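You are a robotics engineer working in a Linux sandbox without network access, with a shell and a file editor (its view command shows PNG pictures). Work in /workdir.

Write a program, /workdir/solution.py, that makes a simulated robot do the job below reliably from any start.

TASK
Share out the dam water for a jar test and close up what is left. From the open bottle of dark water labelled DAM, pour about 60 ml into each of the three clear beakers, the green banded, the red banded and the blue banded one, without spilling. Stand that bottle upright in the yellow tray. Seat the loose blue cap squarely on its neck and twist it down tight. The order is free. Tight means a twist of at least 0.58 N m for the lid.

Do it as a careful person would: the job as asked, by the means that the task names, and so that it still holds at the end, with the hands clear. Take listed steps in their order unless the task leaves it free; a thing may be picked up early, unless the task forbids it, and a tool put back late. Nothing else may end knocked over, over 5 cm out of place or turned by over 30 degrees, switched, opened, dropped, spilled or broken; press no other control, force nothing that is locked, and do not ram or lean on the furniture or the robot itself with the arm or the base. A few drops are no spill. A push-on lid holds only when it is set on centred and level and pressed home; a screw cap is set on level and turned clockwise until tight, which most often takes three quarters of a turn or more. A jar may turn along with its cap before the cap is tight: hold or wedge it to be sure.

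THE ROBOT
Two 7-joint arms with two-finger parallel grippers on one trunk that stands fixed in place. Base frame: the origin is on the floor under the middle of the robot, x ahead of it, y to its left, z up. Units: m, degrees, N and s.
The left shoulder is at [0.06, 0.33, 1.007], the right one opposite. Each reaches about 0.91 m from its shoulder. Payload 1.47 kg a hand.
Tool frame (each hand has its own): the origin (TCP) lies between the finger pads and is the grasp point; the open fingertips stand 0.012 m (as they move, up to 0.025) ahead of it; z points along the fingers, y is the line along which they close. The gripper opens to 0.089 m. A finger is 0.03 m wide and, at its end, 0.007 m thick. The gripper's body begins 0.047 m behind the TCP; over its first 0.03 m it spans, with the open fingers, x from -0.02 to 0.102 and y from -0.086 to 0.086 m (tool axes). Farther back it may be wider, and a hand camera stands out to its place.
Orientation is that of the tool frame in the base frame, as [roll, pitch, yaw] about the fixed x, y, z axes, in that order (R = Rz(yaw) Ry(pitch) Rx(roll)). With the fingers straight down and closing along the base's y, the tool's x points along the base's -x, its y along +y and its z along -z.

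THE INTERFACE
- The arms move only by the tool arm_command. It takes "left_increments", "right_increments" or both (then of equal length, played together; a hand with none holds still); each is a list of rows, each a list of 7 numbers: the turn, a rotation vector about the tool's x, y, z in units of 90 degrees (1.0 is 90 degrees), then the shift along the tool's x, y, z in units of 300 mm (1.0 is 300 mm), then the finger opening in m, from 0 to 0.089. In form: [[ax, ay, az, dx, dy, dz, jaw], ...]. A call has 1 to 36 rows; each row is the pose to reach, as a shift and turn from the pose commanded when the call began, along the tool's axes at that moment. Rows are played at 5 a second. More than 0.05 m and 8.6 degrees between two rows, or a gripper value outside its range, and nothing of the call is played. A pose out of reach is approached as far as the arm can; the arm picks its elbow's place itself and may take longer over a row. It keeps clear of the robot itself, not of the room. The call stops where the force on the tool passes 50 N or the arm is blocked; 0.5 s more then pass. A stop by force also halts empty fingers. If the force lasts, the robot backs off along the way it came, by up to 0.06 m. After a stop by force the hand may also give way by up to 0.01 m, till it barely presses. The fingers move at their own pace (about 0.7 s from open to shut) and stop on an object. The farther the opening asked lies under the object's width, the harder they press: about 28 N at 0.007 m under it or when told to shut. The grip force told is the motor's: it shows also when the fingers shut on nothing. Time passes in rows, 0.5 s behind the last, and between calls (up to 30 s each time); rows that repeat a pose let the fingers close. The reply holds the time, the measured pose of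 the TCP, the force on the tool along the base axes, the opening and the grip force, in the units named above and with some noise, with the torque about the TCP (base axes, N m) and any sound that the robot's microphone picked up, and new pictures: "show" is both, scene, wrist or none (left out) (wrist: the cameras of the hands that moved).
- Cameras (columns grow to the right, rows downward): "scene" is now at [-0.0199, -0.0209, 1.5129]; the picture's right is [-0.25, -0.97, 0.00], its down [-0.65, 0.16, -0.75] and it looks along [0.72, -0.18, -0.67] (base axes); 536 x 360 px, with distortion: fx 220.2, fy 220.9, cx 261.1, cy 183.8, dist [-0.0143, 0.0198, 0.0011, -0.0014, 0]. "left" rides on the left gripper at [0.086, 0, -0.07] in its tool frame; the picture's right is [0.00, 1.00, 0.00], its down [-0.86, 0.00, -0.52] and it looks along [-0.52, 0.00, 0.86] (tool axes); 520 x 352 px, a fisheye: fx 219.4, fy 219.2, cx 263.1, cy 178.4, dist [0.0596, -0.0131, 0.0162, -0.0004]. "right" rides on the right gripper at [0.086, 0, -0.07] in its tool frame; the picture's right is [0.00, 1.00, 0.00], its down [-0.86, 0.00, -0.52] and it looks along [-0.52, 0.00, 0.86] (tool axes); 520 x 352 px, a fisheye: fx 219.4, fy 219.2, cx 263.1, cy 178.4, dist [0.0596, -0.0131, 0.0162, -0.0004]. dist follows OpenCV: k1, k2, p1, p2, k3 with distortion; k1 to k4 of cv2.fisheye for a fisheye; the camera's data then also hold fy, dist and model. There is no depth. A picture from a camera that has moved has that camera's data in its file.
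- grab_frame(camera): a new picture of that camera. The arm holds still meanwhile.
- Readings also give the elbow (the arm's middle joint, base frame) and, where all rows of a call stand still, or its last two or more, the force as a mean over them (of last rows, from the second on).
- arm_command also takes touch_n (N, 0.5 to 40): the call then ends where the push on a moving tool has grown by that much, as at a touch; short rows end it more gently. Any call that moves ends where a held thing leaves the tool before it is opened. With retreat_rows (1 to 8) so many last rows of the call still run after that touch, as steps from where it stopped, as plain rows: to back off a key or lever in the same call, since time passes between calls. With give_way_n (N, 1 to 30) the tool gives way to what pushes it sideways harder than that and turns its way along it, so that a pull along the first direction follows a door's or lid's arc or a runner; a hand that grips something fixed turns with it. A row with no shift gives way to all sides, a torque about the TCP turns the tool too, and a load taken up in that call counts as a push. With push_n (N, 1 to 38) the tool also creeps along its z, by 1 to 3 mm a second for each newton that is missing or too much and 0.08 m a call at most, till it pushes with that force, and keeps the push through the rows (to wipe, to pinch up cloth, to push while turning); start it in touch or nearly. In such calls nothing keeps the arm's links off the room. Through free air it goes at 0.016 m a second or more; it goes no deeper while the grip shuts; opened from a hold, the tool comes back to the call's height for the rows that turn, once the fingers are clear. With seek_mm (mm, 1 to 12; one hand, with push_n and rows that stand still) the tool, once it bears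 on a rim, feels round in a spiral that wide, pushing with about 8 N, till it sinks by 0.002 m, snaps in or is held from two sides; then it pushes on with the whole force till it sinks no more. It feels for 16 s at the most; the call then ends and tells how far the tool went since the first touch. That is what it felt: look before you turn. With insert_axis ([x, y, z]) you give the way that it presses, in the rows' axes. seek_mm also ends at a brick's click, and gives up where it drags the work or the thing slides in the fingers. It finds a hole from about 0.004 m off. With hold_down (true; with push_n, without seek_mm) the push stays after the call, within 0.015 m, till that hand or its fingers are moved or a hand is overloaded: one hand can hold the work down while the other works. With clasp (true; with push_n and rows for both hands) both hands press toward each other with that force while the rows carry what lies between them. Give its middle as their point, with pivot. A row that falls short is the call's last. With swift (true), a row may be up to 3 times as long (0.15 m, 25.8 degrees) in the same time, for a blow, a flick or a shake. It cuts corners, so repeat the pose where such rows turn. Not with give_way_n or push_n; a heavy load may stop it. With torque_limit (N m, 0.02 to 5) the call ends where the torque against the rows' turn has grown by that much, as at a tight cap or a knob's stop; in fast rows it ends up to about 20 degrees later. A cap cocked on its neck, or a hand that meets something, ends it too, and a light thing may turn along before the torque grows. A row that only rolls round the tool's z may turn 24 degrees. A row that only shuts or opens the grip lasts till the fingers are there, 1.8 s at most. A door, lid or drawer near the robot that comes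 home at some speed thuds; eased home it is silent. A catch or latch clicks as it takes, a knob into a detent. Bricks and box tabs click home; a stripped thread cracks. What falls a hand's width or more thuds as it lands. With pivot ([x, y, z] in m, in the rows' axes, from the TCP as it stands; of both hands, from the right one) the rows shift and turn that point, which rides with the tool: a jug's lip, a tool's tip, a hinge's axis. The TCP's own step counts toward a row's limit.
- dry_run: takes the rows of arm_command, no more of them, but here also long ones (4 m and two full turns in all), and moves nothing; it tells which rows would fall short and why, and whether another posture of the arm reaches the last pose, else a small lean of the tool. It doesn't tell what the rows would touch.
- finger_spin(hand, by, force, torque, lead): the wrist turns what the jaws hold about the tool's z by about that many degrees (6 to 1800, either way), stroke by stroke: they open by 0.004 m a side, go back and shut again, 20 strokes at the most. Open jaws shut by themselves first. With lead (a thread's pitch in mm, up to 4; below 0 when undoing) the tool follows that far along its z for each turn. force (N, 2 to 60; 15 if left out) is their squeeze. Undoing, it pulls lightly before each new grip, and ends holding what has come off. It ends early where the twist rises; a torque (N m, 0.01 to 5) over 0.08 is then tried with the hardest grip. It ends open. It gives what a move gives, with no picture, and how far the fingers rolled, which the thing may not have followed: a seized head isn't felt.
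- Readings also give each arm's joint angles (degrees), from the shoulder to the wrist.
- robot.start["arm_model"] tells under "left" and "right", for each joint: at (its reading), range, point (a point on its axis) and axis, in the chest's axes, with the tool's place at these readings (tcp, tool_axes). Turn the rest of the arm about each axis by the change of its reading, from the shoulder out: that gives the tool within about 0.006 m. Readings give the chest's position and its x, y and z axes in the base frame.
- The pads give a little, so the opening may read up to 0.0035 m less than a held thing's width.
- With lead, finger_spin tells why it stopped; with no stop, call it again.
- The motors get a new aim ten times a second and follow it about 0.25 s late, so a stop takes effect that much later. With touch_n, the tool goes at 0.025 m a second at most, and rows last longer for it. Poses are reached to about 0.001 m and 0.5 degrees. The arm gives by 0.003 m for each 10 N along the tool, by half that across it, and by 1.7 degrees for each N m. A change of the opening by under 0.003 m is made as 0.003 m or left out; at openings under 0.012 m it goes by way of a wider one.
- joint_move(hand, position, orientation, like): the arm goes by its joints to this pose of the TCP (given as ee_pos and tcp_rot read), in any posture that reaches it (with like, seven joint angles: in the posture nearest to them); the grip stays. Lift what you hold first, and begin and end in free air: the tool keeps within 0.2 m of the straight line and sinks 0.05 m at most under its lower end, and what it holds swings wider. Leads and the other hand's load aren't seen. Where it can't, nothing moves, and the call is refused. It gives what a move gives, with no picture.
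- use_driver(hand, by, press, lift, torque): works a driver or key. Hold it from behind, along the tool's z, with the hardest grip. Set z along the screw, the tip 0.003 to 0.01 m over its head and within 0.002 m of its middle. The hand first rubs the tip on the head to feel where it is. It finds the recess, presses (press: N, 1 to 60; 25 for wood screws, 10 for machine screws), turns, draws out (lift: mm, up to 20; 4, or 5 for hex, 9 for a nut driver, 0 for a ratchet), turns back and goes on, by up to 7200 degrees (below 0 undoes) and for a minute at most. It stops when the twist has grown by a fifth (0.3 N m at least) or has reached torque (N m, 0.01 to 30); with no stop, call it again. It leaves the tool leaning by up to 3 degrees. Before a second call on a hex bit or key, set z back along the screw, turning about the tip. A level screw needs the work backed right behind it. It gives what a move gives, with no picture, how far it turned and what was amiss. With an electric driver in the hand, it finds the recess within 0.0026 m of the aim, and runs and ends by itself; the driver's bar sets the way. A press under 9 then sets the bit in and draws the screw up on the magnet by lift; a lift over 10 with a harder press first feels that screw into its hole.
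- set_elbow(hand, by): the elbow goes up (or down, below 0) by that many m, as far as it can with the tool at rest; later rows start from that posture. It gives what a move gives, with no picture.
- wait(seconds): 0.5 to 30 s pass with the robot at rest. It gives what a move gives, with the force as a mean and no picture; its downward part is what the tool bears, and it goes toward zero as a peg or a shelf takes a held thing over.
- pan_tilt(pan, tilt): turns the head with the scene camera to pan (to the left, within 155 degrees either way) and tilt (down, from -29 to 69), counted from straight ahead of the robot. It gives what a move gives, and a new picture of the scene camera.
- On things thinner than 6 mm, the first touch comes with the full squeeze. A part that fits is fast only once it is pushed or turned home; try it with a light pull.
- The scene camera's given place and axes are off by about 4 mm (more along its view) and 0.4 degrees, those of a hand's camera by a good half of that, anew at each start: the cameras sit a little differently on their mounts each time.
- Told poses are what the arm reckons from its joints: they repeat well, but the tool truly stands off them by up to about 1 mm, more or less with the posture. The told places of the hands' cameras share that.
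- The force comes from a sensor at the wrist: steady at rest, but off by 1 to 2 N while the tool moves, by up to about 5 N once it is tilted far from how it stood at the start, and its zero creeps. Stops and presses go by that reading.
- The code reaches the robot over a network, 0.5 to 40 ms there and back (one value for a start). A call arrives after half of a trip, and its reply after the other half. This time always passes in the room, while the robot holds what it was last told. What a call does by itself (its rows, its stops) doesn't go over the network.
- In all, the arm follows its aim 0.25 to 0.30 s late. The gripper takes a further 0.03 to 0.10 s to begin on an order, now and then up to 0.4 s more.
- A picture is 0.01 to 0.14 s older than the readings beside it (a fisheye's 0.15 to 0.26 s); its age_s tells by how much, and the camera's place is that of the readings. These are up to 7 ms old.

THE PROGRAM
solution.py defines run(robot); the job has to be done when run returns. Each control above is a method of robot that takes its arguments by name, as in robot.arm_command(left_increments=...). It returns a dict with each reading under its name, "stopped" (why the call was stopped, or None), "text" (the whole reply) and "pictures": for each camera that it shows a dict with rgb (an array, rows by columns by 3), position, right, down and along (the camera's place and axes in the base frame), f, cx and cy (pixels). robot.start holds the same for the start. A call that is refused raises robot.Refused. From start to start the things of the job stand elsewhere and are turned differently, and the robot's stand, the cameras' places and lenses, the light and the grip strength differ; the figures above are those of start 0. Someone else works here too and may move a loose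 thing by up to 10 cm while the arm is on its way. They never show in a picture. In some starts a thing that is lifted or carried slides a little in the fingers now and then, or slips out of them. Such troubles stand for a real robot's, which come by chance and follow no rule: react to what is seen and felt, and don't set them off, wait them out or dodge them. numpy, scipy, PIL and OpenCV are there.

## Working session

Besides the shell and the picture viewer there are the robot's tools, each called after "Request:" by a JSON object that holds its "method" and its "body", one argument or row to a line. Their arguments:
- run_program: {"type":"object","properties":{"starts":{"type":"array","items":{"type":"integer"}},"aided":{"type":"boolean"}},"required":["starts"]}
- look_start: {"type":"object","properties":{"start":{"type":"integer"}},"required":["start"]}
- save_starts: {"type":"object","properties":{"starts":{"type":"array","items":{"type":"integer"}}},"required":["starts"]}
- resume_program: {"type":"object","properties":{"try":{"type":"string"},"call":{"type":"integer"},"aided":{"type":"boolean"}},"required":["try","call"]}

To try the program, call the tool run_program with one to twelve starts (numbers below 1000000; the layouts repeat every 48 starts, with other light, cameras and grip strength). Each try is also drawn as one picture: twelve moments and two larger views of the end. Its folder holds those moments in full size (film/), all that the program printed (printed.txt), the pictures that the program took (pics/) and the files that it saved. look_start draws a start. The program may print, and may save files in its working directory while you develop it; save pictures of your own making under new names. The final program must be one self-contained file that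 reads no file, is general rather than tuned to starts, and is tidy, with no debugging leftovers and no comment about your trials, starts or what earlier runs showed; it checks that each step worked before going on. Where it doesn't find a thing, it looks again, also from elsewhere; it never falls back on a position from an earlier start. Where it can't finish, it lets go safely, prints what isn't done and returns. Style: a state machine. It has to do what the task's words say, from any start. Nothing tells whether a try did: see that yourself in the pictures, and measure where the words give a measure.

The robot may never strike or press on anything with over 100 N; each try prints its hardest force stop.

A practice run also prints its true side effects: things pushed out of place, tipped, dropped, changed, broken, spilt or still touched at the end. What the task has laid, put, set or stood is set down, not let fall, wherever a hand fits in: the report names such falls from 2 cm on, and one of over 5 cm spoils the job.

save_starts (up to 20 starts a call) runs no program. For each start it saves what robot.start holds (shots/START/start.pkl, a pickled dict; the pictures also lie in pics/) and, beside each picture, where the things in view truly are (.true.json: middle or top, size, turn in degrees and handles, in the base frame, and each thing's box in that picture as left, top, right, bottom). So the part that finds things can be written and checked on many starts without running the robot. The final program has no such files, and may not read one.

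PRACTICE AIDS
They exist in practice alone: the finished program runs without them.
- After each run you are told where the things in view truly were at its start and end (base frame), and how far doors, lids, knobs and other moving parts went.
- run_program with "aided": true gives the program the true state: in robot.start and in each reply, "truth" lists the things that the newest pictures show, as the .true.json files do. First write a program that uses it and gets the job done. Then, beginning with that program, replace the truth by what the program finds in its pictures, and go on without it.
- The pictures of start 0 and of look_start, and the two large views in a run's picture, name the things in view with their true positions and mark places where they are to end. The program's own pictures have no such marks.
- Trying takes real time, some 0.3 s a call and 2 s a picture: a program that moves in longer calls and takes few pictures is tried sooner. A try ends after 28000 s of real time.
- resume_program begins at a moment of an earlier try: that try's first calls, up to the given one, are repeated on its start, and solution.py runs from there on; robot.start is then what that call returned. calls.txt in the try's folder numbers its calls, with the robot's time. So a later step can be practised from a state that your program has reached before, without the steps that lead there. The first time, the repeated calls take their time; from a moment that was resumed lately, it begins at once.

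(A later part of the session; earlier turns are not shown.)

```bash
cd /workdir/dev && cat p5_job.py
```

```text
# --------------------------------------------------------------------------- the job

VIEWPOINTS = (((0.47, 0.28, 1.18), 35), ((0.53, 0.16, 1.20), 45), ((0.53, 0.50, 1.20), 45))
PARKED = ((0.38, 0.58, 1.20), 35)
BURST = 40.0
TOUCH, PULL = 4, 8      # the forces that tell that a load stands, and that the cap is fast on the neck
SNUG, TWIST = 0.2, 0.72  # the torques (N m) for running the cap down and for twisting it home
HANDING_OVER = -4.5     # the worth of an errand that has to be left to the other hand
LEAST_THREAD = 100      # a cap that binds after fewer degrees is cocked
VISITS = {'survey': 10, 'recover': 10, 'take_bottle': 14, 'pour': 20, 'set_down': 10}   # else 6 each


Station = namedtuple('Station', 'worth capper grips')


def mirrored(hand, spot):
    """A pose that is given for the left hand as place and dip, for either hand."""
    (x, y, z), dip = spot
    return Pose(np.array([x, hand.side * y, z]), tool_frame(0, dip))


def best_worth(plans):
    return plans[0].worth if plans else -math.inf


def best_at_places(plans):
    """The best worth among the plans for each place."""
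    return {tuple(plan.detail.place): plan.worth for plan in reversed(plans)}


def true_centre(looks, height):
    """A circle's place from two looks (tool pose, eye, place as seen) with the tool rolled between.

    The camera sits a little off its told place.  That error turns with the tool; the circle doesn't.
    """
    design, seen = [], []
    for pose, eye, place in looks:
        sight = above(place, height) - eye
        onto_level = np.eye(3) - np.outer(sight, UP) / sight[2]
        design.append(np.c_[np.eye(2), (onto_level @ pose.R)[:2, :2]])
        seen.append(place)
    fit = np.linalg.solve(np.concatenate(design), np.concatenate(seen))
    return fit[:2], float(np.linalg.norm(fit[2:]))


class Job:
    """The state machine: each state is a method that does one step and names the next state."""

    def __init__(self, robot):
        self.robot = robot
        self.hands = [Hand(robot, 'right'), Hand(robot, 'left')]
        self.room = Room()
        self.shares = dict.fromkeys(BEAKERS, 0.0)
        self.water, self.gauged = KEPT[1], False    # until some of it is gauged, the most there can be
        self.cap, self.turned = 'loose', 0.0
        self.bad_stations = []
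        self.carrier = self.capper = self.cap_grips = self.way_out = None

    def run(self):
        state, visits = 'survey', Counter()
        while state != 'finish':
            visits[state] += 1
            state = self.attempt(state if visits[state] <= VISITS.get(state, 6) else 'give_up')
        self.report()

    def attempt(self, state):
        print(state)
        try:
            return getattr(self, state)()
        except (Stuck, self.robot.Refused) as trouble:
            print(f'  {trouble}')
            if isinstance(trouble, NoWay) and state in ('steady_bottle', 'seat_cap', 'tighten'):
                self.bad_stations.append(self.room.places['bottle'])
            return 'recover'

    def report(self):
        missing = [f'the {beaker} beaker has {self.shares[beaker]:.0f} ml' for beaker in self.unfilled()]
        missing += [] if self.cap == 'tight' else ['the cap is not tight']
        missing += [] if self.in_tray() else ['the bottle is not in the tray']
        print('Not done: ' + '; '.join(missing) if missing else 'Done.')

    # ----- what is known

    def unfilled(self):
        return [beaker for beaker in BEAKERS if self.shares[beaker] < SHARE - 8]

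    def in_tray(self):
        places = self.room.places
        return 'bottle' in places and 'tray' in places and self.room.beyond_tray(places['bottle']) < -0.04

    def other(self, hand):
        return self.hands[1 - self.hands.index(hand)]

    def next_step(self):
        """The state that goes on with the job while both hands are empty."""
        if self.unfilled():
            return 'take_bottle'
        if self.cap == 'tight':
            return 'finish' if self.in_tray() else 'take_bottle'
        stations = self.capping_stations([self.room.places['bottle']])
        if not stations:
            return 'take_bottle'
        _, self.capper, self.cap_grips = stations.popitem()[1]
        return 'take_cap' if self.cap == 'loose' else 'steady_bottle'

    # ----- looking

    def view(self, hand):
        """A hand's picture; a slide of the carried bottle that it shows counts as a change of the room."""
        view = View(hand.picture(), hand.balls())
        if hand.has_slid(view.pic) and hand.load == 'bottle':
            self.room.changes += 1
        return view

    def drum(self):
        return 'bottle' if self.cap == 'loose' else 'closed'

    def take_in(self, view):
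        """Note the things that stand in a view; their sightings by name."""
        room, seen = self.room, {}

        def note(name, sighted):
            if sighted:
                seen[name] = sighted
                room.note(name, sighted)

        for colour, sighted in see_beakers(view, room.strip(), room.places).items():
            note(colour, sighted)
        if 'bottle' in room.places or all(hand.load != 'bottle' for hand in self.hands):
            note('bottle', see_blue(view, room.strip(), self.drum(), room.places))
        if self.cap == 'loose' and all(hand.load != 'cap' for hand in self.hands):
            note('cap', see_blue(view, room.strip(), 'cap', room.places))
        note('tray', see_tray([view], room.strip(), 0.62))
        return seen

    def look(self, hand):
        return self.take_in(self.view(hand))

    def still_there(self, hand, name, place, within):
        """Look; whether a thing is seen within a distance of its place and nothing has been moved."""
        changes = self.room.changes
        seen = self.look(hand).get(name)
        if seen is None:
            raise Stuck(f'the {name} is not in sight')
        self.room.places[name] = seen.place
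        return self.room.changes == changes and apart(seen.place, place) < within

    # ----- planning

    def imagine(self, hand, ways, jaw, **load):
        return foresee(self.room, hand, ways, 'there', jaw, **load)

    def plan(self, hand, ways, start, jaw, touches):
        """The best way from where the hand is, or None."""
        plans = foresee(self.room, hand, ways, start, jaw, hand.load, hand.grip, touches, self.other(hand))
        return next((plan for plan in plans[:6] if start == 'swing' or hand.reaches(plan.route)), None)

    def plan_approach(self, hand, ways, jaw, touches):
        """Swing a parked hand near a thing and look at it; then the best of its ways from there."""
        if hand.load is None and hand.pose.p[2] > BENCH + FREE_H - 0.01:
            plan = self.plan(hand, ways(), 'swing', jaw, touches)
            if plan:
                with contextlib.suppress(self.robot.Refused):
                    hand.swing(plan.route[0], plan.posture)
                self.look(hand)
        plan = self.plan(hand, ways(), 'here', jaw, touches)
        if plan is None:
            raise NoWay(f'the {hand.name} hand has no clear way to the {touches[0]}')
        if hand.load is None and hand.jaw != jaw:
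            hand.set_jaw(jaw)
        return plan

    def free_spots(self):
        """Places on the front of the bench with room round them."""
        room = self.room
        others = [place for name, place in room.places.items() if name != 'tray']
        spots = itertools.product(room.edge + np.array([0.045, 0.075, 0.11, 0.15, 0.20]), np.arange(-0.40, 0.45, 0.035))
        return [spot for spot in spots
                if room.beyond_tray(spot) > 0.055 and all(apart(spot, place) > 0.095 for place in others)]

    def grasp_worths(self, hand, spots, grips, lift):
        ways = (way for spot in spots for way in ways_to_grasp(hand, spot, grips, lift))
        return best_at_places(self.imagine(hand, ways, OPEN, touches=('bottle',)))

    def capping_stations(self, spots):
        """The spots where one hand can cap the bottle while the other steadies it.

        If there is none, then those where a leaning hand can at least seat the cap.
        """
        stations = self.stations_for(spots, CAP_GRIPS)
        return stations or (self.stations_for(spots, CAP_GRIPS[-1:]) if self.cap == 'loose' else {})

    def stations_for(self, spots, grips):
        stations = {}
        for capper in self.hands:
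            fetch = 0.0
            if self.cap == 'loose':
                ways = ways_from_above(capper, self.room.places['cap'], CAP_H, 0.0, grips)
                fetch = best_worth(self.imagine(capper, ways, CAP_JAW, touches=('cap',)))
            if fetch == -math.inf:
                continue
            near = [spot for spot in spots if apart(spot, capper.model.points[0]) < 0.85
                    and all(apart(spot, bad) > 0.05 for bad in self.bad_stations)]
            ways = (way for spot in near for way in ways_from_above(capper, spot, CLOSED_H + CAP_H, CLOSED_H, grips[:1]))
            caps = best_at_places(self.imagine(capper, ways, CAP_JAW, touches=('bottle',)))
            for spot, hold in self.grasp_worths(self.other(capper), caps, STEADY_GRIPS, 0.0).items():
                station = Station(fetch + caps[spot] + hold, capper, grips)
                if spot not in stations or station.worth > stations[spot].worth:
                    stations[spot] = station
        return stations

    def pouring_ways(self, hand, grip, beaker):
        last = tilt_keeping(self.water + self.shares[beaker] - SHARE - (25 if self.gauged else 85))
        return ways_to_pour(hand, grip, beaker, self.room.places[beaker], last)

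    def tray_ways(self, hand, grip):
        x, y, yaw = self.room.places['tray']
        for offset in itertools.product((0.0, -0.035, 0.035), (0.0, -0.02, 0.02)):
            place = (x, y) + turn(UP, yaw)[:2, :2] @ offset
            yield from ways_to_set(hand, grip, place, TRAY_FLOOR, -15 * math.hypot(*offset))

    def pouring_worth(self, hand, beaker):
        grip = CARRY_GRIPS[0][0]
        return best_worth(self.imagine(hand, self.pouring_ways(hand, grip, beaker), 2 * BOTTLE_R,
                                       load='bottle', grip=grip, touches=(beaker,)))

    def fitness(self, hand):
        """How well a hand can take the bottle and do with it what is left to do."""
        grasps = self.grasp_worths(hand, [self.room.places['bottle']], CARRY_GRIPS, CARRY_H)
        errands = [self.pouring_worth(hand, beaker) for beaker in self.unfilled()]
        if self.cap == 'tight':
            grip = CARRY_GRIPS[0][0]
            errands.append(best_worth(self.imagine(hand, self.tray_ways(hand, grip), OPEN,
                                                   load='bottle', grip=grip, touches=('bottle',))))
        return max(grasps.values(), default=-math.inf) + sum(max(worth, HANDING_OVER) for worth in errands)

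    # ----- parts of steps

    def park(self, hand):
        hand.swing(mirrored(hand, PARKED))

    def back_off(self, hand):
        """Draw a hand back along its fingers, then up and towards its own shoulder, as far as it goes."""
        if hand.load is None:
            hand.let_go()
        if hand.pose.p[2] < BENCH + 0.17:
            hand.move(shifted(hand.pose, -hand.pose.R[:, 2] * 0.04), within=1.0)
        for height, inward, aside in ((0.17, 0.03, 0.0), (FREE_H + 0.02, 0.07, 0.06)):
            pose = hand.pose
            if pose.p[2] < BENCH + height:
                by = np.array([0, hand.side * aside, 0]) - heading(hand.bearing(pose.p)) * inward
                hand.move(Pose(above(pose.p + by, height), pose.R), within=1.0)

    def grasp_bottle(self, hand, grips, lift):
        """Bring the open fingers round the bottle, looking on the way; the plan, or None if it has moved."""
        places = self.room.places
        plan = self.plan_approach(hand, lambda: ways_to_grasp(hand, places['bottle'], grips, lift), OPEN, ('bottle',))
        high, near, at, _ = plan.route
        hand.move(high)
        if not self.still_there(hand, 'bottle', plan.detail.place, 0.012):
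            return None
        frame = Pose(above(places['bottle'], 0.0), at.R @ plan.detail.grip.R.T)
        changes = self.room.changes
        for pose, step in ((near, 0.03), (at, 0.015)):
            hand.move(shifted(pose, frame.p - above(plan.detail.place, 0.0)), step=step)
            view = self.view(hand)
            self.take_in(view)
            offset = see_held(view.pic, frame, self.drum())
            if offset is None or np.linalg.norm(offset) > 0.016 or self.room.changes != changes:
                hand.move(near, high)
                return None
            frame = shifted(frame, frame.R @ offset * (1, 1, 0))
        return plan

    def come_over(self, hand, name, top, height, grips):
        """Centre the hand over a round thing by two looks; (pose to go down to, grip), or None."""
        places = self.room.places
        plan = self.plan_approach(hand, lambda: ways_from_above(hand, places[name], top, height, grips),
                                  CAP_JAW, (name,))
        high, first, second, near, at = plan.route

        def aimed(pose):
            return shifted(pose, np.r_[places[name] - plan.detail.place, 0])

        looks = []
        for route in ((high, first), (second,)):
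            hand.move(*map(aimed, route), rest=2)
            if not self.still_there(hand, name, places[name], 0.012):
                hand.move(high)
                return None
            looks.append((hand.pose, hand.eye(), places[name]))
        places[name], error = true_centre(looks, top)
        if error > 0.008:
            hand.move(high)
            return None
        grip = hand.grip if hand.load else plan.detail.grip
        at = shifted(aimed(at), at.R @ grip.R.T @ (grip.p - plan.detail.grip.p))
        hand.move(shifted(at, near.p - plan.route[-1].p), step=0.02, rest=2)
        return at, grip

    def put_down(self, hand, plan):
        """Carry the load to a plan's place, lower it until it stands, let go and leave.

        The hand looks shortly before the place and right over it, and gives the plan up (False)
        if things are no longer as it thought.
        """
        over, at, near, high = plan.route
        room, load, place, changes = self.room, hand.load, plan.detail.place, self.room.changes
        on_way = [pose for pose in between(hand.pose, over, 0.02, 5) if apart(pose.p, over.p) > 0.2]
        short_of = on_way[-1] if on_way else hand.pose
        for pose in (short_of, over):
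            hand.move(pose, step=0.02)
            view = self.view(hand)
            self.take_in(view)
            if room.changes != changes:
                return False
        if room.beyond_tray(place) < 0 and not is_yellow_round(view, place):
            hand.move(short_of, step=0.02)
            return False
        hand.move(shifted(at, UP * 0.010), step=0.02)
        if not hand.feel(-0.022, TOUCH):
            hand.move(over)
            raise Stuck(f'nothing bears the {load}')
        hand.let_go()
        room.note(load, Sighting(place, 1.0))
        hand.move(near, high)
        self.look(hand)
        return True

    # ----- the states

    def survey(self):
        """Find everything anew with both hands' cameras, from more viewpoints if need be."""
        room = self.room = Room()
        wanted = {'bottle', 'tray', *BEAKERS} | ({'cap'} if self.cap == 'loose' else set())
        for viewpoint in VIEWPOINTS:
            for hand in self.hands:
                hand.swing(mirrored(hand, viewpoint))
            views = [self.view(hand) for hand in self.hands]
            room.edge = room.edge or see_bench_edge(views)
            for view in views:
                self.take_in(view)
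            tray = see_tray(views, room.strip(), 0.55)
            if tray:
                room.note('tray', tray)
            if wanted <= set(room.places):
                return self.next_step()
        raise Stuck('not found: ' + ', '.join(sorted(wanted - set(room.places))))

    def take_bottle(self):
        """Pick the bottle up with the hand that can do most with it."""
        hand = self.carrier = max(self.hands, key=self.fitness)
        self.park(self.other(hand))
        plan = self.grasp_bottle(hand, CARRY_GRIPS, CARRY_H)
        if plan is None:
            return 'take_bottle'
        hand.close_on('bottle', plan.detail.grip, self.drum())
        del self.room.places['bottle']
        hand.move(shifted(hand.pose, UP * CARRY_H), step=0.015)
        self.look(hand)
        return 'pour' if self.unfilled() else 'stand_in_tray' if self.cap == 'tight' else 'set_down'

    def pour(self):
        """Give one beaker its share, taking the hardest one in reach first, while the tilt is least."""
        hand, places = self.carrier, self.room.places
        hand.check_grip()
        plans = [self.plan(hand, self.pouring_ways(hand, hand.grip, beaker), 'here', hand.width, (beaker,))
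                 for beaker in self.unfilled()]
        if not all(plans):      # the bottle has to change hands: leave to the other one what it does better
            plans = [plan for plan in plans
                     if plan and plan.worth > self.pouring_worth(self.other(hand), plan.detail.beaker) - 0.5]
        plan = min(plans, key=lambda plan: plan.worth, default=None)
        if plan is None:
            return 'set_down'
        spout, (upright, peek) = plan.detail, plan.route[:2]
        aimed = places[spout.beaker]
        hand.move(upright, peek, step=0.02, swing=5)
        try:
            if self.still_there(hand, spout.beaker, aimed, 0.012):
                self.fill(hand, spout)
        finally:
            if hand.load:
                hand.move(peek, upright, step=0.02)
        return 'pour'

    def fill(self, hand, spout):
        """Pour in bursts; after each the bottle is tipped back and the water in the beaker is read."""
        beaker, place = spout.beaker, self.room.places[spout.beaker]
        tilt = TILTS[0]

        def tip(to, swing):
            nonlocal tilt
            tilts = np.linspace(tilt, to, max(1, math.ceil(abs(to - tilt) / swing)) + 1)[1:]
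            hand.move(*(tipped(hand.grip, place, spout, each) for each in tilts), swing=8)
            tilt = to

        hand.move(tipped(hand.grip, place, spout, tilt), step=0.02, swing=5)
        try:
            for _ in range(8):
                before = self.shares[beaker]
                wanted = min(SHARE - before, BURST)
                if wanted < 4:
                    break
                steepest = tilt_keeping(self.water - wanted - lagging(wanted))
                tip(max(tilt, tilt_keeping(self.water + 10)), 4)
                tip(steepest, 1.2)
                hand.wait(DWELL)
                tip(min(steepest - 10, GAUGE_TILT), 4)
                hand.wait(1.5)
                picture = hand.picture()
                seen = see_water(View(picture, hand.balls()), place)
                self.account(beaker, wanted if seen is None else max(seen - before, 0.0), steepest)
                if hand.has_slid(picture) or seen is None:
                    break
        finally:
            if hand.load:
                tip(TILTS[0], 5)

    def account(self, beaker, poured, steepest):
        """Book a burst.  What is left follows from the tilt and, once water has run, from the sum too."""
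        by_tilt = kept_at(steepest) + lagging(poured)
        self.water = (by_tilt + self.water - poured) / 2 if self.gauged else by_tilt
        self.gauged = self.gauged or poured > 8
        self.shares[beaker] += poured
        print(f'  the {beaker} beaker has {self.shares[beaker]:.0f} ml')

    def set_down(self):
        """Stand the bottle on the bench where it can be capped, or else where the other hand can take it."""
        hand, spots = self.carrier, self.free_spots()
        if self.unfilled() or self.cap == 'tight':
            worths = self.grasp_worths(self.other(hand), spots, CARRY_GRIPS[:1], CARRY_H)
        else:
            worths = {spot: station.worth for spot, station in self.capping_stations(spots).items()}
        ways = (way for spot, worth in worths.items() for way in ways_to_set(hand, hand.grip, spot, bonus=worth))
        plan = self.plan(hand, ways, 'here', OPEN, ('bottle',))
        if plan is None:
            raise Stuck('no place to set the bottle down')
        return self.next_step() if self.put_down(hand, plan) else 'set_down'

    def take_cap(self):
        """Pick the cap up squarely and hold it ready beside the bottle."""
        hand = self.capper
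        self.park(self.other(hand))
        found = self.come_over(hand, 'cap', CAP_H, 0.0, self.cap_grips)
        if found is None:
            return self.next_step()
        at, grip = found
        hand.move(at, step=0.008, rest=2)
        hand.close_on('cap', grip, 'cap')
        del self.room.places['cap']
        plan = self.plan(hand, ways_to_wait(hand, grip, self.room.places['bottle']), 'here', hand.width, ('cap',))
        if plan is None:
            raise Stuck('no way to carry the cap')
        hand.move(*plan.route, step=0.02)
        return 'steady_bottle'

    def steady_bottle(self):
        """Hold the standing bottle low down, so that it can't shift or turn under the cap."""
        hand = self.other(self.capper)
        if self.capper.load is None:
            self.park(self.capper)
        plan = self.grasp_bottle(hand, STEADY_GRIPS, 0.0)
        if plan is None:
            return 'steady_bottle'
        hand.close_on('bottle', plan.detail.grip)
        self.way_out = plan.route[1::-1]
        return 'seat_cap' if self.cap == 'loose' else 'tighten'

    def seat_cap(self):
        """Lower the cap onto the neck and press it on; if it stays on the rim, feel round for the fit."""
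        hand = self.capper
        hand.check_grip()
        found = self.come_over(hand, 'bottle', RING_H, SEATED_H, ((hand.grip, 0.0),))
        if found is None:
            return 'seat_cap'
        clear, down = shifted(hand.pose, UP * 0.02), (-UP @ hand.pose.R).tolist()
        hand.move(shifted(found[0], UP * (MOUTH_H - SEATED_H + 0.004)), step=0.005, rest=2)
        hand.feel(SEATED_H - MOUTH_H - 0.010, TOUCH)
        for feeling in ({}, {'seek_mm': 4}):
            hand.play([hand.pose] * 6, push_n=7, insert_axis=down, **feeling)
            hand.has_slid(hand.picture())
            if hand.load_height() < SEATED_H + 0.004:
                break
        if hand.load_height() < SEATED_H + 0.004 or hand.feel(0.015, PULL):
            hand.let_go()
            self.cap, self.turned = 'seated', 0.0
        hand.move(clear, step=0.015)
        if self.cap == 'loose':
            return 'seat_cap'
        return 'tighten' if self.cap_grips is CAP_GRIPS else 'leave_bottle'

    def tighten(self):
        """Run the cap down its thread lightly, twist it home, and prove the twist at the wrist."""
        hand = self.capper
        found = self.come_over(hand, 'bottle', SEATED_H + CAP_H, SEATED_H, CAP_GRIPS[:1])
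        if found is None:
            return 'tighten'
        clear = shifted(hand.pose, UP * 0.02)
        hand.move(found[0], step=0.008, rest=2)
        for torque in (SNUG, TWIST, TWIST):
            turned, bound = hand.spin(720, torque=torque)
            self.turned += turned
            if bound and self.turned < LEAST_THREAD:
                return 'unscrew'
            if bound and torque > TIGHT and hand.twists_by(TIGHT + 0.06):
                self.cap = 'tight'
                break
        hand.let_go()
        hand.move(clear, step=0.015)
        return 'leave_bottle' if self.cap == 'tight' else 'tighten'

    def unscrew(self):
        """Undo a cap that has bound too soon; it is then put down, to be gripped squarely anew."""
        hand = self.capper
        hand.spin(-540)
        if not hand.holds('cap'):
            raise Stuck('the cap does not come off')
        hand.close_on('cap', CAP_GRIPS[0][0])
        self.cap = 'loose'
        return 'recover'

    def leave_bottle(self):
        """Take first the upper hand away from the standing bottle, then the one that steadies it."""
        holder = self.other(self.capper)
        self.back_off(self.capper)
        self.park(self.capper)
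        holder.let_go()
        holder.move(*self.way_out)
        return self.next_step()

    def stand_in_tray(self):
        """Stand the closed bottle in the tray; the survey that follows shows whether it is there."""
        hand = self.carrier
        plan = self.plan(hand, self.tray_ways(hand, hand.grip), 'here', OPEN, ('bottle',))
        if plan is None:
            return 'set_down'
        return 'survey' if self.put_down(hand, plan) else 'stand_in_tray'

    def recover(self):
        """Lift the hands clear and put down what they carry, to start afresh."""
        for hand in sorted(self.hands, key=lambda hand: -hand.pose.p[2]):
            if hand.load and hand.load_height() < 0.004:
                hand.let_go()
            elif hand.load == 'cap' and hand.feel(0.015, PULL):
                hand.let_go()
                self.cap = 'seated'
            if hand.load != 'bottle':
                self.back_off(hand)
        for hand in sorted(self.hands, key=lambda hand: hand.load is not None):
            if hand.load:
                ways = (way for spot in self.free_spots() for way in ways_to_set(hand, hand.grip, spot))
                plan = self.plan(hand, ways, 'here', CAP_JAW if hand.load == 'cap' else OPEN, (hand.load,))
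                if plan is None:
                    raise Stuck(f'no place to put the {hand.load} down')
                if not self.put_down(hand, plan):
                    return 'recover'
            self.park(hand)
        return 'survey'

    def give_up(self):
        """Leave everything standing safely when a step keeps failing."""
        for _ in range(3):
            if self.attempt('recover') != 'recover':
                break
        return 'finish'


def run(robot):
    Job(robot).run()
```

```bash
cd /workdir/dev && cat p3_ways.py p4_hand.py
```

```text
# --------------------------------------------------------------------------- ways of doing the steps

def side_grip(dip, height):
    """The tool's pose in the frame of a bottle that it holds by the body."""
    return Pose(np.array([-0.003, 0.0, height]), tool_frame(0, dip))


def top_grip(lean):
    """The tool's pose in the frame of a cap that it holds from above with its fingertips."""
    frame = tool_frame(0, 90 - lean)
    return Pose(UP * (0.010 + 0.015 * math.sin(math.radians(lean))) - frame[:, 2] * 0.016, frame)


# Grips with their bonuses.  The low, level one keeps the camera out of the other hand's way.
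CARRY_GRIPS = ((side_grip(22, 0.062), 0.0), (side_grip(14, 0.062), -0.5), (side_grip(28, 0.066), -0.7))
STEADY_GRIPS = ((side_grip(5, 0.048), 0.0),)
CAP_GRIPS = ((top_grip(0), 0.0), (top_grip(15), -1.5), (top_grip(30), -2.0))
CAP_JAW = 0.062
CARRY_H = 0.105         # at this height a load passes over the beakers
FREE_H = 0.21           # and at this one a hand may swing
LOOK_POINT = np.array([0.025, 0.0, 0.085])   # in the tool frame: in full view, also past a held cap
POURING_HAND = np.r_[fingertip_balls(2 * BOTTLE_R), hand_balls(2 * BOTTLE_R)]
PEEK_TILT, GAUGE_TILT = 30, 74

# The water that stays in the bottle at a tilt
TILTS = (40, 46, 52, 58, 61, 64, 67, 70, 73, 76, 79, 82, 85, 88, 91, 94, 99)
KEPT = (284, 277, 268, 254, 246, 235, 221, 204, 181, 156, 130, 104, 79, 56, 35, 17, 0)
DWELL = 2.5             # seconds that a burst stays at its steepest

Grasp = namedtuple('Grasp', 'place grip')
Spout = namedtuple('Spout', 'beaker yaw towards lift')


def kept_at(tilt):
    return float(np.interp(tilt, TILTS, KEPT))


def tilt_keeping(water):
    return float(np.interp(water, KEPT[::-1], TILTS[::-1]))


def lagging(poured):
    """What the bottle still holds beyond what it keeps, when a burst has poured so much."""
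    return 4.0 + 0.2 * poured


def way_in(at, yaw, back, up):
    """The high pose and the near one by which a hand comes to a pose, or leaves it."""
    near = shifted(at, UP * up - heading(yaw) * back)
    return Pose(above(near.p, FREE_H) - heading(yaw) * 0.03, at.R), near


def ways_to_grasp(hand, place, grips, lift):
    """Routes (high, near, at, lifted) that bring the open fingers round the standing bottle.

    A hand that is not to lift it comes from its own side if it can, to leave room for the other one.
    """
    for (grip, bonus), swerve, slope in itertools.product(grips, range(-60, 61, 15), ((0.07, 0.03), (0.04, 0.09))):
        yaw = hand.bearing(place) + swerve
        at = carried(grip, standing(place, 0.0, yaw))
        bonus -= 2 * slope[1] + (0.0 if lift else max(1 + hand.side * yaw / 50, 0))
        yield Way([*way_in(at, yaw, *slope), at, shifted(at, UP * lift)], bonus, Grasp(place, grip))


def ways_to_set(hand, grip, place, floor=0.0, bonus=0.0):
    """Routes (over, at, near, high) that set a load down and leave it."""
    for swerve, slope in itertools.product(range(-60, 61, 15), ((0.07, 0.03), (0.04, 0.09))):
        yaw = hand.bearing(place) + swerve
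        at = carried(grip, standing(place, floor, yaw))
        route = [shifted(at, UP * (CARRY_H - floor)), at, *way_in(at, yaw, *slope)[::-1]]
        yield Way(route, bonus - 2 * slope[1], Grasp(place, grip))


def ways_from_above(hand, place, top, height, grips):
    """Routes (high, two looks a quarter turn apart, near, at) to a cap's foot at a height.

    In both looks the circle at the height `top` lies at the same point of the tool frame.
    """
    bearing = hand.bearing(place)
    for (grip, bonus), swerve, lean, quarter in itertools.product(grips, range(-90, 91, 15), (0, 12), (-90, 90)):
        at = carried(grip, standing(place, height, bearing + swerve))
        frame = turn(heading(bearing - 90), lean) @ at.R
        first, second = (Pose(above(place, top) - axes @ LOOK_POINT, axes) for axes in (frame @ turn(UP, quarter), frame))
        high = Pose(above(first.p, FREE_H) - heading(bearing) * 0.05, first.R)
        yield Way([high, first, second, shifted(at, UP * 0.025), at], bonus - lean / 40, Grasp(place, grip))


def ways_to_wait(hand, grip, place):
    """Routes that lift the cap and hold it on the hand's own side of the bottle."""
    for (height, inward), aside, short, yaw in itertools.product(((0.16, 0.05), (0.20, 0.05), (0.20, 0.13)),
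                                                                 (0.18, 0.24), (0.02, 0.10), range(-60, 61, 30)):
        clear = Pose(above(hand.pose.p, height) - heading(hand.bearing(hand.pose.p)) * inward, hand.pose.R)
        waiting = carried(grip, standing((place[0] - short, place[1] + hand.side * aside), FREE_H - 0.025, yaw))
        yield Way([shifted(hand.pose, UP * 0.02), clear, waiting], hand.side * yaw / 300, None)


def tipped(grip, place, spout, tilt, high=False):
    """The tool's pose with the bottle tilted and its lip over the middle of the beaker at a place.

    The lip is as low as lets hand and bottle clear the rim; or else high, and drawn back from the beaker.
    """
    towards = heading(spout.towards)
    tip = turn(np.cross(UP, towards), tilt)
    from_lip = carried(grip, Pose(-tip @ (towards * NECK_R + UP * MOUTH_H), tip @ turn(UP, spout.yaw)))
    balls = np.r_[POURING_HAND, load_balls('bottle', grip)]
    from_lip = shifted(from_lip, -towards * (0.04 if high else 0.008))
    centres, reach = from_lip.p + balls[:, :3] @ from_lip.R.T, balls[:, 3] + 0.012
    beside = 0.0 if high else 4 * np.maximum(np.hypot(centres[:, 0], centres[:, 1]) - BEAKER_R - 0.8 * reach, 0)
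    height = BEAKER_H + spout.lift + (reach - centres[:, 2] - beside).max()
    return shifted(from_lip, above(place, height))


def ways_to_pour(hand, grip, beaker, place, last):
    """Routes (upright, peek, then ever steeper) that tip the bottle over a beaker up to a last tilt."""
    bonuses = {45: -0.6, 60: 0.0, 75: -0.2, 90: -1.0}
    for swerve, side, aside, lift in itertools.product(range(-60, 61, 15), (-1, 1), bonuses, (0.0, 0.02)):
        yaw = hand.bearing(place) + swerve
        spout = Spout(beaker, yaw, yaw + side * aside, lift)
        route = [tipped(grip, place, spout, tilt, high=True) for tilt in (0, PEEK_TILT)]
        route += [tipped(grip, place, spout, tilt) for tilt in np.linspace(TILTS[0], last, 7)]
        yield Way(route, bonuses[aside] - 40 * lift, spout)


# --------------------------------------------------------------------------- moving

class Stuck(Exception):
    """A step can't be done as things stand."""


class NoWay(Stuck):
    """A hand can't get to a thing."""


class Hand:
    """One arm of the robot: its readings, what it holds, and its moves to poses of the base frame."""

    WIDTHS = {'bottle': 2 * BOTTLE_R, 'cap': 2 * CAP_R}

    def __init__(self, robot, name):
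        start = robot.start
        chest = Pose(np.array(start['chest position']), np.array(start['chest axes']).T)
        self.robot, self.name, self.side = robot, name, 1 if name == 'left' else -1
        self.model = ArmModel(start['arm_model'][name], chest)
        self.jaw, self.load, self.grip = OPEN, None, None
        self.drum, self.drum_offset, self.slide = None, None, np.zeros(3)
        self.note(start)

    def note(self, reply):
        """Take this arm's readings from a reply."""
        angles = reply[f'{self.name}_tcp_rot']
        self.pose = Pose(np.array(reply[f'{self.name}_ee_pos']),
                         Rotation.from_euler('xyz', angles, degrees=True).as_matrix())
        self.posture = np.radians(reply[f'{self.name}_joint angles'])
        self.width = reply[f'{self.name}_width']
        if self.load and not self.holds(self.load):
            lost, self.load = self.load, None
            raise Stuck(f'the {lost} has left the {self.name} hand')
        return reply

    def holds(self, thing):
        return -0.005 < self.width - self.WIDTHS[thing] < 0.003

    def bearing(self, place):
        """The heading from the shoulder to a place."""
        shoulder = self.model.points[0]
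        return math.degrees(math.atan2(place[1] - shoulder[1], place[0] - shoulder[0]))

    def frame_for(self, grip):
        """The pose of a thing that the hand has in a grip."""
        axes = self.pose.R @ grip.R.T
        return Pose(self.pose.p - axes @ grip.p, axes)

    def load_height(self):
        """How high over the bench the held thing's foot is."""
        return self.frame_for(self.grip).p[2] - BENCH

    def balls(self, with_load=True):
        on_tool = np.r_[fingertip_balls(self.width), hand_balls(self.width),
                        load_balls(self.load if with_load else None, self.grip)]
        balls = self.model.balls(self.posture[None], on_tool)[0]
        balls[:len(on_tool), :3] = on_tool[:, :3] @ self.pose.R.T + self.pose.p
        return balls

    def rows(self, poses):
        here = self.pose
        rows = [np.r_[Rotation.from_matrix(here.R.T @ pose.R).as_rotvec() / (math.pi / 2),
                      (pose.p - here.p) @ here.R / 0.3, self.jaw].tolist() for pose in poses]
        return {f'{self.name}_increments': rows}

    def play(self, poses, **options):
        return self.note(self.robot.arm_command(**self.rows(poses), **options))

    def reaches(self, route):
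        return 'every row is in reach' in self.robot.dry_run(**self.rows(route))['text']

    def move(self, *route, step=0.03, swing=7.0, rest=1, within=0.008):
        """Go through free air along straight lines."""
        poses = path([self.pose, *route], step, swing)[1:] + [route[-1]] * rest
        for first in range(0, len(poses), 36):
            stopped = self.play(poses[first:first + 36])['stopped']
            if stopped:
                raise Stuck(f'the {self.name} hand was stopped: {stopped}')
        if np.linalg.norm(self.pose.p - route[-1].p) > within:
            raise Stuck(f'the {self.name} hand fell short')

    def swing(self, pose, posture=None):
        """Go by the joints from one free pose to another."""
        if posture is None:
            posture = self.model.postures_for(stacked([pose]))[0]
        if np.abs(posture - self.posture).max() > 0.03:
            angles = Rotation.from_matrix(pose.R).as_euler('xyz', degrees=True)
            self.note(self.robot.joint_move(hand=self.name, position=pose.p.tolist(), orientation=angles.tolist(),
                                            like=np.degrees(posture).tolist()))

    def feel(self, rise, force):
        """Go gently up (or down, below zero) until a force resists; whether one did."""
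        poses = between(self.pose, shifted(self.pose, UP * rise), 0.0015, 1)
        return bool(self.play(poses, touch_n=force)['stopped'])

    def set_jaw(self, jaw):
        self.jaw = jaw
        self.play([self.pose] * 3)

    def close_on(self, thing, grip, drum=None):
        """Grip a thing; with the name of its blue drum, also note where the camera sees that."""
        self.set_jaw(self.WIDTHS[thing] - 0.015)
        if not self.holds(thing):
            raise Stuck(f'the {self.name} hand has not got the {thing}')
        self.load, self.grip, self.drum, self.slide = thing, grip, drum, np.zeros(3)
        if drum:
            self.drum_offset = self.see_drum(self.picture())

    def see_drum(self, picture):
        offset = see_held(picture, self.frame_for(self.grip), self.drum)
        if offset is None:
            raise Stuck(f'the {self.load} is not seen between the fingers')
        return offset

    def has_slid(self, picture):
        """Whether a carried thing has slid in the fingers; if so, the grip is brought up to date."""
        if not (self.load and self.drum):
            return False
        slide = self.see_drum(picture) - self.drum_offset
        sight = UP * BLUE_DRUMS[self.drum][0] - self.grip.p - self.grip.R @ CAMERA
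        in_depth = sight * (slide @ sight) / (sight @ sight)
        if np.linalg.norm((slide - 0.7 * in_depth)[::2]) < 0.0015:
            return False
        slide[1] = 0.0
        print(f'  the {self.load} has slid by {1000 * np.linalg.norm(slide):.0f} mm')
        self.grip, self.slide = shifted(self.grip, -slide), self.slide + slide
        return True

    def check_grip(self):
        if np.linalg.norm(self.slide) > 0.012:
            raise Stuck(f'the {self.load} has slid too far and has to be gripped anew')

    def twists_by(self, torque):
        """Whether what is between the fingers withstands a clockwise torque without turning far."""
        jaw = self.jaw
        self.set_jaw(0.02)
        start, twist = self.pose, 0.0
        rest = np.array(self.play([start] * 3)[f'{self.name}_moment'])
        for _ in range(10):
            reply = self.play([Pose(self.pose.p, self.pose.R @ turn(UP, 0.7))] * 3)
            twist = (rest - reply[f'{self.name}_moment']) @ start.R[:, 2]
            if twist > torque:
                break
        self.set_jaw(jaw)
        print(f'  the cap bears a twist of {twist:.2f} N m')
        return twist > torque

    def spin(self, by, **options):
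        """Turn the cap between the fingers stroke by stroke; how far, and whether it then bound."""
        reply = self.robot.finger_spin(hand=self.name, by=by, force=20, lead=math.copysign(LEAD, by), **options)
        self.note(reply)
        self.jaw = self.width
        return reply['fingers rolled'], 'rose to the torque' in reply['text']

    def let_go(self):
        """Open the fingers; less wide when they point down, as round the cap, where room is scarce."""
        self.load = None
        self.set_jaw(CAP_JAW if self.pose.R[2, 2] < -0.8 else OPEN)

    def wait(self, seconds):
        self.note(self.robot.wait(seconds=seconds))

    def eye(self):
        return self.pose.p + self.pose.R @ CAMERA

    def picture(self):
        """A new picture, placed by the tool's own reading so that what it shows fits the tool's moves."""
        return {**self.robot.grab_frame(camera=self.name)['pictures'][self.name], 'position': self.eye()}
```

```bash
cd /workdir/dev && cat p1_vision.py
```

```text
# --------------------------------------------------------------------------- seeing

Circle = namedtuple('Circle', 'centre radius support')


class View:
    """One picture, as maps of brightness and colour that are read at points of the room."""

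    def __init__(self, picture, hidden=()):
        self.pic = picture
        self.eye = np.asarray(picture['position'], float)
        rgb = picture['rgb'].astype(np.float32) + 1.0
        tint = (rgb / rgb.mean(2, keepdims=True)).reshape(-1, 3)
        grey = (np.abs(tint - 1).max(1) < 0.13) & (rgb.mean(2).ravel() > 45)
        if grey.sum() > 1000:
            rgb = rgb / np.median(tint[grey], 0)
        r, g, b = rgb.transpose(2, 0, 1)
        scale = rgb.max(2) + 25
        self.maps = {'light': np.log(rgb.mean(2) + 12),
                     'dark': 1 - rgb.mean(2) / 255,
                     'blue': (b - 0.75 * r - 0.25 * g) / scale,
                     'blue edge': (b - 0.75 * r - 0.25 * g) / 255,
                     'green': (g - np.maximum(r, b)) / scale,
                     'red': (r - g - np.abs(g - b)) / scale,
                     'yellow': (np.minimum(r, 1.3 * g) - b - 0.5 * np.abs(r - 1.3 * g)) / scale}
        blind = self._blind_spots(hidden)
        for values in self.maps.values():
            values[blind] = np.nan

    def _blind_spots(self, hidden):
        """Pixels outside the lens's circle or behind the given balls (x, y, z, radius)."""
        pic = self.pic
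        rows, columns = np.indices(pic['rgb'].shape[:2])
        rays = np.stack([(columns - pic['cx']) / pic['f'], (rows - pic['cy']) / pic['fy']], -1)
        blind = np.zeros(rows.shape, np.uint8)
        if pic['model'] == 'fisheye':
            blind[np.linalg.norm(rays, axis=-1) > 1.14] = 1
        for *centre, radius in hidden:
            sight = np.array(centre) - self.eye
            length = np.linalg.norm(sight)
            if length < 1.2 * radius or sight @ pic['along'] < 0:
                continue
            across = np.linalg.svd(sight[None])[2][1:] * radius / math.sqrt(1 - (radius / length) ** 2)
            outline = self.pixels(centre + spokes(16)[:, :2] @ across)
            cv2.fillConvexPoly(blind, np.clip(outline, -2000, 2000).astype(np.int32), 1)
        return blind > 0

    def pixels(self, points):
        pic, k = self.pic, self.pic['dist']
        d = np.asarray(points, float) - self.eye
        x, y, z = d @ pic['right'], d @ pic['down'], d @ pic['along']
        if pic['model'] == 'fisheye':
            r = np.maximum(np.hypot(x, y), 1e-9)
            t = np.arctan2(r, z)
            s = t * np.polyval([k[3], k[2], k[1], k[0], 1], np.minimum(t, 1.5) ** 2) / r
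            u, v = x * s, y * s
        else:
            x, y = x / np.maximum(z, 1e-3), y / np.maximum(z, 1e-3)
            r2 = np.minimum(x * x + y * y, 4.0)
            s = np.polyval([k[4], k[1], k[0], 1], r2)
            u = x * s + 2 * k[2] * x * y + k[3] * (r2 + 2 * x * x)
            v = y * s + k[2] * (r2 + 2 * y * y) + 2 * k[3] * x * y
        return np.stack([pic['cx'] + pic['f'] * u, pic['cy'] + pic['fy'] * v], -1)

    def read(self, name, points):
        """A map's values at a two-dimensional array of points; NaN where they are not seen."""
        where = np.clip(self.pixels(points), -99, 9999).astype(np.float32)
        return cv2.remap(self.maps[name], where[..., 0], where[..., 1], cv2.INTER_LINEAR,
                         borderMode=cv2.BORDER_CONSTANT, borderValue=float('nan'))


def spokes(count):
    """Level unit vectors evenly round the compass."""
    angles = np.arange(count) * 2 * math.pi / count
    return np.stack([np.cos(angles), np.sin(angles), np.zeros(count)], -1)


def grid(box, cell, height):
    """Points that cover a box (x from, x to, y from, y to) at a height over the bench."""
    x, y = np.meshgrid(np.arange(box[0], box[1], cell), np.arange(box[2], box[3], cell), indexing='ij')
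    return np.stack([x, y, np.full(x.shape, BENCH + height)], -1)


def around(place, reach):
    return place[0] - reach, place[0] + reach, place[1] - reach, place[1] + reach


# How a round thing shows from above: the map, the height of its top, the radius at which the
# map stands out, the radii at which it does not, and the contrast that counts in full.
Mark = namedtuple('Mark', 'map height on off contrast')
MARKS = {'beaker': Mark('light', RIM_H, RIM_R, (RIM_R - 0.0055, RIM_R + 0.0055), 0.10),
         'bottle': Mark('blue', RING_H, 0.019, (0.009, 0.028), 0.10),
         'cap': Mark('blue', CAP_H, 0.015, (0.034,), 0.20),
         'closed': Mark('blue', CLOSED_H + CAP_H, 0.015, (0.034,), 0.20)}


def find_marks(view, mark, box, least=0.5, most=8):
    """Places in a box where a mark shows, best first, each with its score from 0 to 1.

    Places that are seen at a glancing angle are left out: their distance would be unsure.
    """
    cell, pad = 0.002, 24
    points = grid(np.add(box, np.array([-1, 1, -1, 1]) * pad * cell), cell, mark.height)
    values = view.read(mark.map, points)
    rows, columns = np.array(values.shape) - 2 * pad

    def at(offset):
        i, j = np.round(offset[:2] / cell).astype(int) + pad
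        return values[i:i + rows, j:j + columns]

    total, seen = np.zeros((rows, columns), np.float32), np.zeros((rows, columns), np.float32)
    for spoke in spokes(32):
        rise = at(spoke * mark.on) - np.max([at(spoke * r) for r in mark.off], 0)
        seen += np.isfinite(rise)
        total += np.nan_to_num(np.clip(rise / mark.contrast, -0.3, 1))
    sight = view.eye - points[pad:-pad, pad:-pad]
    score = total / np.maximum(seen, 22) * (sight[..., 2] > 0.35 * np.linalg.norm(sight, axis=-1))
    found = []
    while len(found) < most and score.max() > least:
        i, j = np.unravel_index(score.argmax(), score.shape)
        found.append((points[i + pad, j + pad, :2], float(score[i, j])))
        score[max(i - 14, 0):i + 15, max(j - 14, 0):j + 15] = 0
    return found


def trace(view, name, points, outward, reach, least, ridge=False):
    """How far outward of each point the map falls off (or has a ridge); NaN where it doesn't."""
    pixel = np.linalg.norm(points.mean(0) - view.eye) / view.pic['f']
    step = min(pixel / 3, 0.0003)
    blur = max(pixel, 0.0011 if ridge else 0.0) / step
    pad = int(3 * blur) + 1
    count = int(reach / step) + pad
    offsets = np.arange(-count, count + 1) * step
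    profile = view.read(name, points[:, None] + offsets[:, None] * outward[:, None])
    order = 2 if ridge else 1
    response = -gaussian_filter1d(profile, blur, order=order, truncate=3) * blur ** order * 2.5
    response = np.nan_to_num(response[:, pad:-pad], nan=-1.0)
    best = response.argmax(1)
    inner = np.clip(best, 1, response.shape[1] - 2)
    a, b, c = (response[np.arange(len(best)), inner + k] for k in (-1, 0, 1))
    good = (best == inner) & (b > least) & (a > 0) & (c > 0)
    fine = 0.5 * (a - c) / np.minimum(a - 2 * b + c, -1e-9)
    return np.where(good, offsets[inner + pad] + fine * step, np.nan)


def fit_offsets(design, offsets, slack, leeway):
    """Three numbers that explain most traced offsets to within `slack`, and the share that fit."""
    count, seen = len(offsets), np.isfinite(offsets)
    design, offsets = design[seen], offsets[seen]
    if len(offsets) < 8:
        return np.zeros(3), 0.0
    picks = np.random.default_rng(0).integers(len(offsets), size=(120, 3))
    prior = np.diag((slack / np.array(leeway)) ** 2)
    some = design[picks].transpose(0, 2, 1)
    tries = np.linalg.solve(some @ design[picks] + 0.1 * prior, some @ offsets[picks][..., None])[..., 0]
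    fit = tries[np.minimum(np.abs(tries @ design.T - offsets), 2 * slack).sum(1).argmin()]
    for _ in range(6):
        weight = np.maximum(1 - ((design @ fit - offsets) / (2.5 * slack)) ** 2, 0) ** 2
        fit = np.linalg.solve(design.T * weight @ design + prior, design.T * weight @ offsets)
    return fit, float((np.abs(design @ fit - offsets) < 1.5 * slack).sum() / count)


def fit_circle(outward, offsets, slack):
    """The shift (x, y) and growth of a circle that explain radial offsets, and the share that fit."""
    return fit_offsets(np.c_[outward[:, :2], np.ones(len(outward))], offsets, slack, (0.02, 0.02, 0.002))


def fit_rim(view, place):
    """A beaker's bright rim near a place."""
    out, centre, radius = spokes(96), above(place, RIM_H), RIM_R
    slack = max(0.0004, 0.5 * np.linalg.norm(centre - view.eye) / view.pic['f'])
    for reach in (0.006, 0.003):
        offsets = trace(view, 'light', centre + out * radius, out, reach, 0.04, ridge=True)
        fit, support = fit_circle(out, offsets, slack)
        centre, radius = centre + [fit[0], fit[1], 0], radius + fit[2]
    return Circle(centre, radius, support)


# The blue parts are drums as wide as the cap: how high their tops are, and how tall they are
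BLUE_DRUMS = {'bottle': (RING_H + 0.001, 0.002), 'cap': (CAP_H, CAP_H), 'closed': (CLOSED_H + CAP_H, CAP_H + 0.005)}


def drum_outline(view, top, radius, tall, out):
    """Points of a drum's outline: on its lower edge towards the camera, else on its upper one."""
    edge = top + out * radius
    return edge - np.outer(((view.eye - edge) * out).sum(1) > 0, UP * tall)


def match_drum(view, top, tall, shifts):
    """Of a blue drum's top shifted in many ways, the one whose outline shows best, and how well (0 to 1)."""
    out = spokes(32)
    edge = shifts[:, None] + drum_outline(view, top, CAP_R, tall, out)
    across = out * max(0.0015, np.linalg.norm(top - view.eye) / view.pic['f'])
    rise = np.clip((view.read('blue', edge - across) - view.read('blue', edge + across)) / 0.2, -0.4, 1)
    scores = np.nansum(rise, 1) / np.maximum(np.isfinite(rise).sum(1), 24)
    return top + shifts[scores.argmax()], float(scores.max())


def fit_blue(view, top, tall):
    """The outline of an upright blue drum with its top near a point."""
    out, centre, radius = spokes(96), top, CAP_R
    pixel = np.linalg.norm(centre - view.eye) / view.pic['f']
    for reach in (0.002 + pixel, 0.001 + pixel):
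        edge = drum_outline(view, centre, radius, tall, out)
        fit, support = fit_circle(out, trace(view, 'blue edge', edge, out, reach, 0.02), max(0.0003, pixel / 2))
        centre, radius = centre + [fit[0], fit[1], 0], radius + fit[2]
    return Circle(centre, radius, support)


def band_colour(view, place):
    """The colour of the band of a beaker at a place, or None."""
    band = np.stack([above(place, BAND_H + dz) + spokes(48) * RIM_R for dz in (-0.004, 0.0, 0.004)])
    shares = {}
    for colour, least in zip(BEAKERS, (0.05, 0.08, 0.10)):
        values = view.read(colour, band)
        shares[colour] = (values > least).sum() / max(np.isfinite(values).sum(), 60)
    second, first = sorted(shares, key=shares.get)[1:]
    return first if shares[first] > max(0.12, 1.5 * shares[second]) else None


Sighting = namedtuple('Sighting', 'place worth')


def sighting(view, circle, score):
    """A thing's place; it is worth more the clearer and the nearer it was seen."""
    return Sighting(circle.centre[:2], score * circle.support / np.linalg.norm(circle.centre - view.eye))


def see_beakers(view, box, known):
    """Sightings of the beakers in a box, by colour: that of the one known to be there, or of the band."""
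    found = {}
    for place, score in find_marks(view, MARKS['beaker'], box, least=0.4):
        rim = fit_rim(view, place)
        there = [colour for colour in BEAKERS if colour in known and apart(known[colour], rim.centre) < 0.02]
        colour = there[0] if there else band_colour(view, rim.centre)
        if colour and colour not in found and rim.support > 0.45 and abs(rim.radius - RIM_R) < 0.003:
            found[colour] = sighting(view, rim, score)
    return found


def is_band(view, ring, beaker):
    """Whether what looks like the neck ring is the band of the beaker at a place, seen from close by."""
    scale = (view.eye[2] - BENCH - BAND_H) / (view.eye[2] - ring.centre[2])
    return scale * CAP_R > 0.75 * BEAKER_R and apart(view.eye + (ring.centre - view.eye) * scale, beaker) < BEAKER_R


def see_blue(view, box, kind, known):
    """A sighting of the open bottle's neck ring, the loose cap or the closed bottle, or None."""
    height, tall = BLUE_DRUMS[kind]
    shifts, found = np.mgrid[-18:19:1.5, -18:19:1.5, 0:1].reshape(3, -1).T / 1000, []
    for place, _ in find_marks(view, MARKS[kind], box, least=0.45, most=5):
        top, score = match_drum(view, above(place, height), tall, shifts)
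        outline = fit_blue(view, top, tall)
        if kind == 'bottle' and 'blue' in known and is_band(view, outline, known['blue']):
            continue
        middle = view.read('blue', outline.centre + spokes(12) * np.array([0.003, 0.009])[:, None, None])
        solid = (middle > 0.12).mean() > 0.7
        sized = abs(outline.radius - CAP_R) < 0.002 + np.linalg.norm(top - view.eye) / view.pic['f']
        if solid != (kind == 'bottle') and sized and outline.support > 0.45 and score > (0.72 if solid else 0.45):
            found.append((score * outline.support, sighting(view, outline, score)))
    return max(found, key=lambda each: each[0])[1] if found else None


def see_held(picture, frame, kind):
    """How far a thing between the fingers lies from a frame, in that frame's axes; None if unseen."""
    view = View({**picture, 'position': (picture['position'] - frame.p) @ frame.R,
                 **{axis: picture[axis] @ frame.R for axis in ('right', 'down', 'along')}})
    height, tall = BLUE_DRUMS[kind]
    top = match_drum(view, UP * height, tall, np.mgrid[-15:16:1.5, -6:7:1.5, -20:21:2].reshape(3, -1).T / 1000)[0]
    for _ in range(2):
        outline = fit_blue(view, top, tall)
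        top = view.eye + (outline.centre - view.eye) * CAP_R / outline.radius
    return top - UP * height if outline.support > 0.35 else None


def see_tray(views, box, least):
    """A sighting of the yellow tray's middle (x, y) and turn, if enough of its area and border fit."""
    cell, border = 0.005, 0.02
    box = np.add(box, (-0.15, 0.15, -0.15, 0.15))
    votes = 0
    for view in views:
        yellow = np.minimum(*(view.read('yellow', grid(box, cell, h)) for h in (0.0, TRAY_H)))
        votes = votes + np.where(np.isnan(yellow), 0.0, np.where(yellow > 0.25, 1.0, -0.6))
    votes = np.clip(votes, -1, 1).astype(np.float32)
    local = grid(around((0, 0), 0.1925), cell, 0.0) + [cell / 2, cell / 2, 0]
    best, place = least, None
    for yaw in range(0, 180, 4):
        beyond = (np.abs(local @ turn(UP, yaw))[..., :2] - TRAY_HALF).max(-1)
        shape = np.where(beyond < 0, 1.0, np.where(beyond < border, -1.0, 0.0)).astype(np.float32)
        score = cv2.filter2D(votes, -1, shape / np.abs(shape).sum(), borderType=cv2.BORDER_CONSTANT)
        i, j = np.unravel_index(score.argmax(), score.shape)
        if score[i, j] > best:
            best, place = float(score[i, j]), np.array([box[0] + i * cell, box[2] + j * cell, yaw])
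    if place is None:
        return None
    return Sighting(place, best / min(np.linalg.norm(above(place, 0.0) - view.eye) for view in views))


def is_yellow_round(view, place):
    """Whether what shows of the ground all round a place is yellow."""
    yellow = view.read('yellow', above(place, TRAY_FLOOR) + spokes(48) * np.array([0.045, 0.055])[:, None, None])
    return (yellow > 0.25).sum() > 0.85 * np.isfinite(yellow).sum()


def see_bench_edge(views):
    """How far ahead the bench's light top begins."""
    points = grid((0.42, 0.76, -0.6, 0.6), 0.004, 0.0)
    rise = 0
    for view in views:
        light = view.read('light', points)
        steps = light[4:] - light[:-4]
        rise = rise + np.nansum(np.clip(steps, -0.25, 0.25), 1)
    return float(points[2 + gaussian_filter1d(rise, 1.0).argmax(), 0, 0])


def see_water(view, place):
    """The millilitres in the beaker under the camera, or None if that can't be told.

    The rim's size fixes where the beaker stands from the camera; the level is the height at
    which the dark water meets the wall.  A thin layer has no clear edge and goes by its shade.
    """
    rim = fit_rim(view, place)
    if rim.support < 0.3 or abs(rim.radius - RIM_R) > 0.004:
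        return None
    foot = view.eye + (rim.centre - view.eye) * RIM_R / rim.radius - UP * RIM_H
    out = spokes(144)
    wall = foot + out * WATER_R
    lever = ((wall - view.eye) * out).sum(1)
    floor = 1 - view.read('dark', foot + UP * 0.01 + out * np.array([0.006, 0.012, 0.018])[:, None, None])
    dry = 1 - view.read('dark', wall[lever > 0.03] + UP * np.array([0.045, 0.05, 0.055])[:, None, None])
    if np.isfinite(floor).sum() < 100 or np.isfinite(dry).sum() < 50:
        return None
    floor, dry = np.nanmedian(floor), np.nanmedian(dry)
    if floor > 0.56 * dry:
        return float(100 * max(1 - floor / dry, 0) ** 2)
    level = 0.019
    for reach in (0.010, 0.002):
        drop = view.eye[2] - foot[2] - level
        offsets = trace(view, 'dark', wall + UP * level, out, reach, 0.25 * (dry - floor))
        fit, support = fit_offsets(np.c_[out[:, :2], lever / drop], offsets, 0.0003, (0.00005, 0.00005, 0.02))
        level += fit[2] / (1 + fit[2] / drop)
    return float(math.pi * WATER_R ** 2 * (level - WATER_FLOOR) * 1e6) if support > 0.35 else None
```

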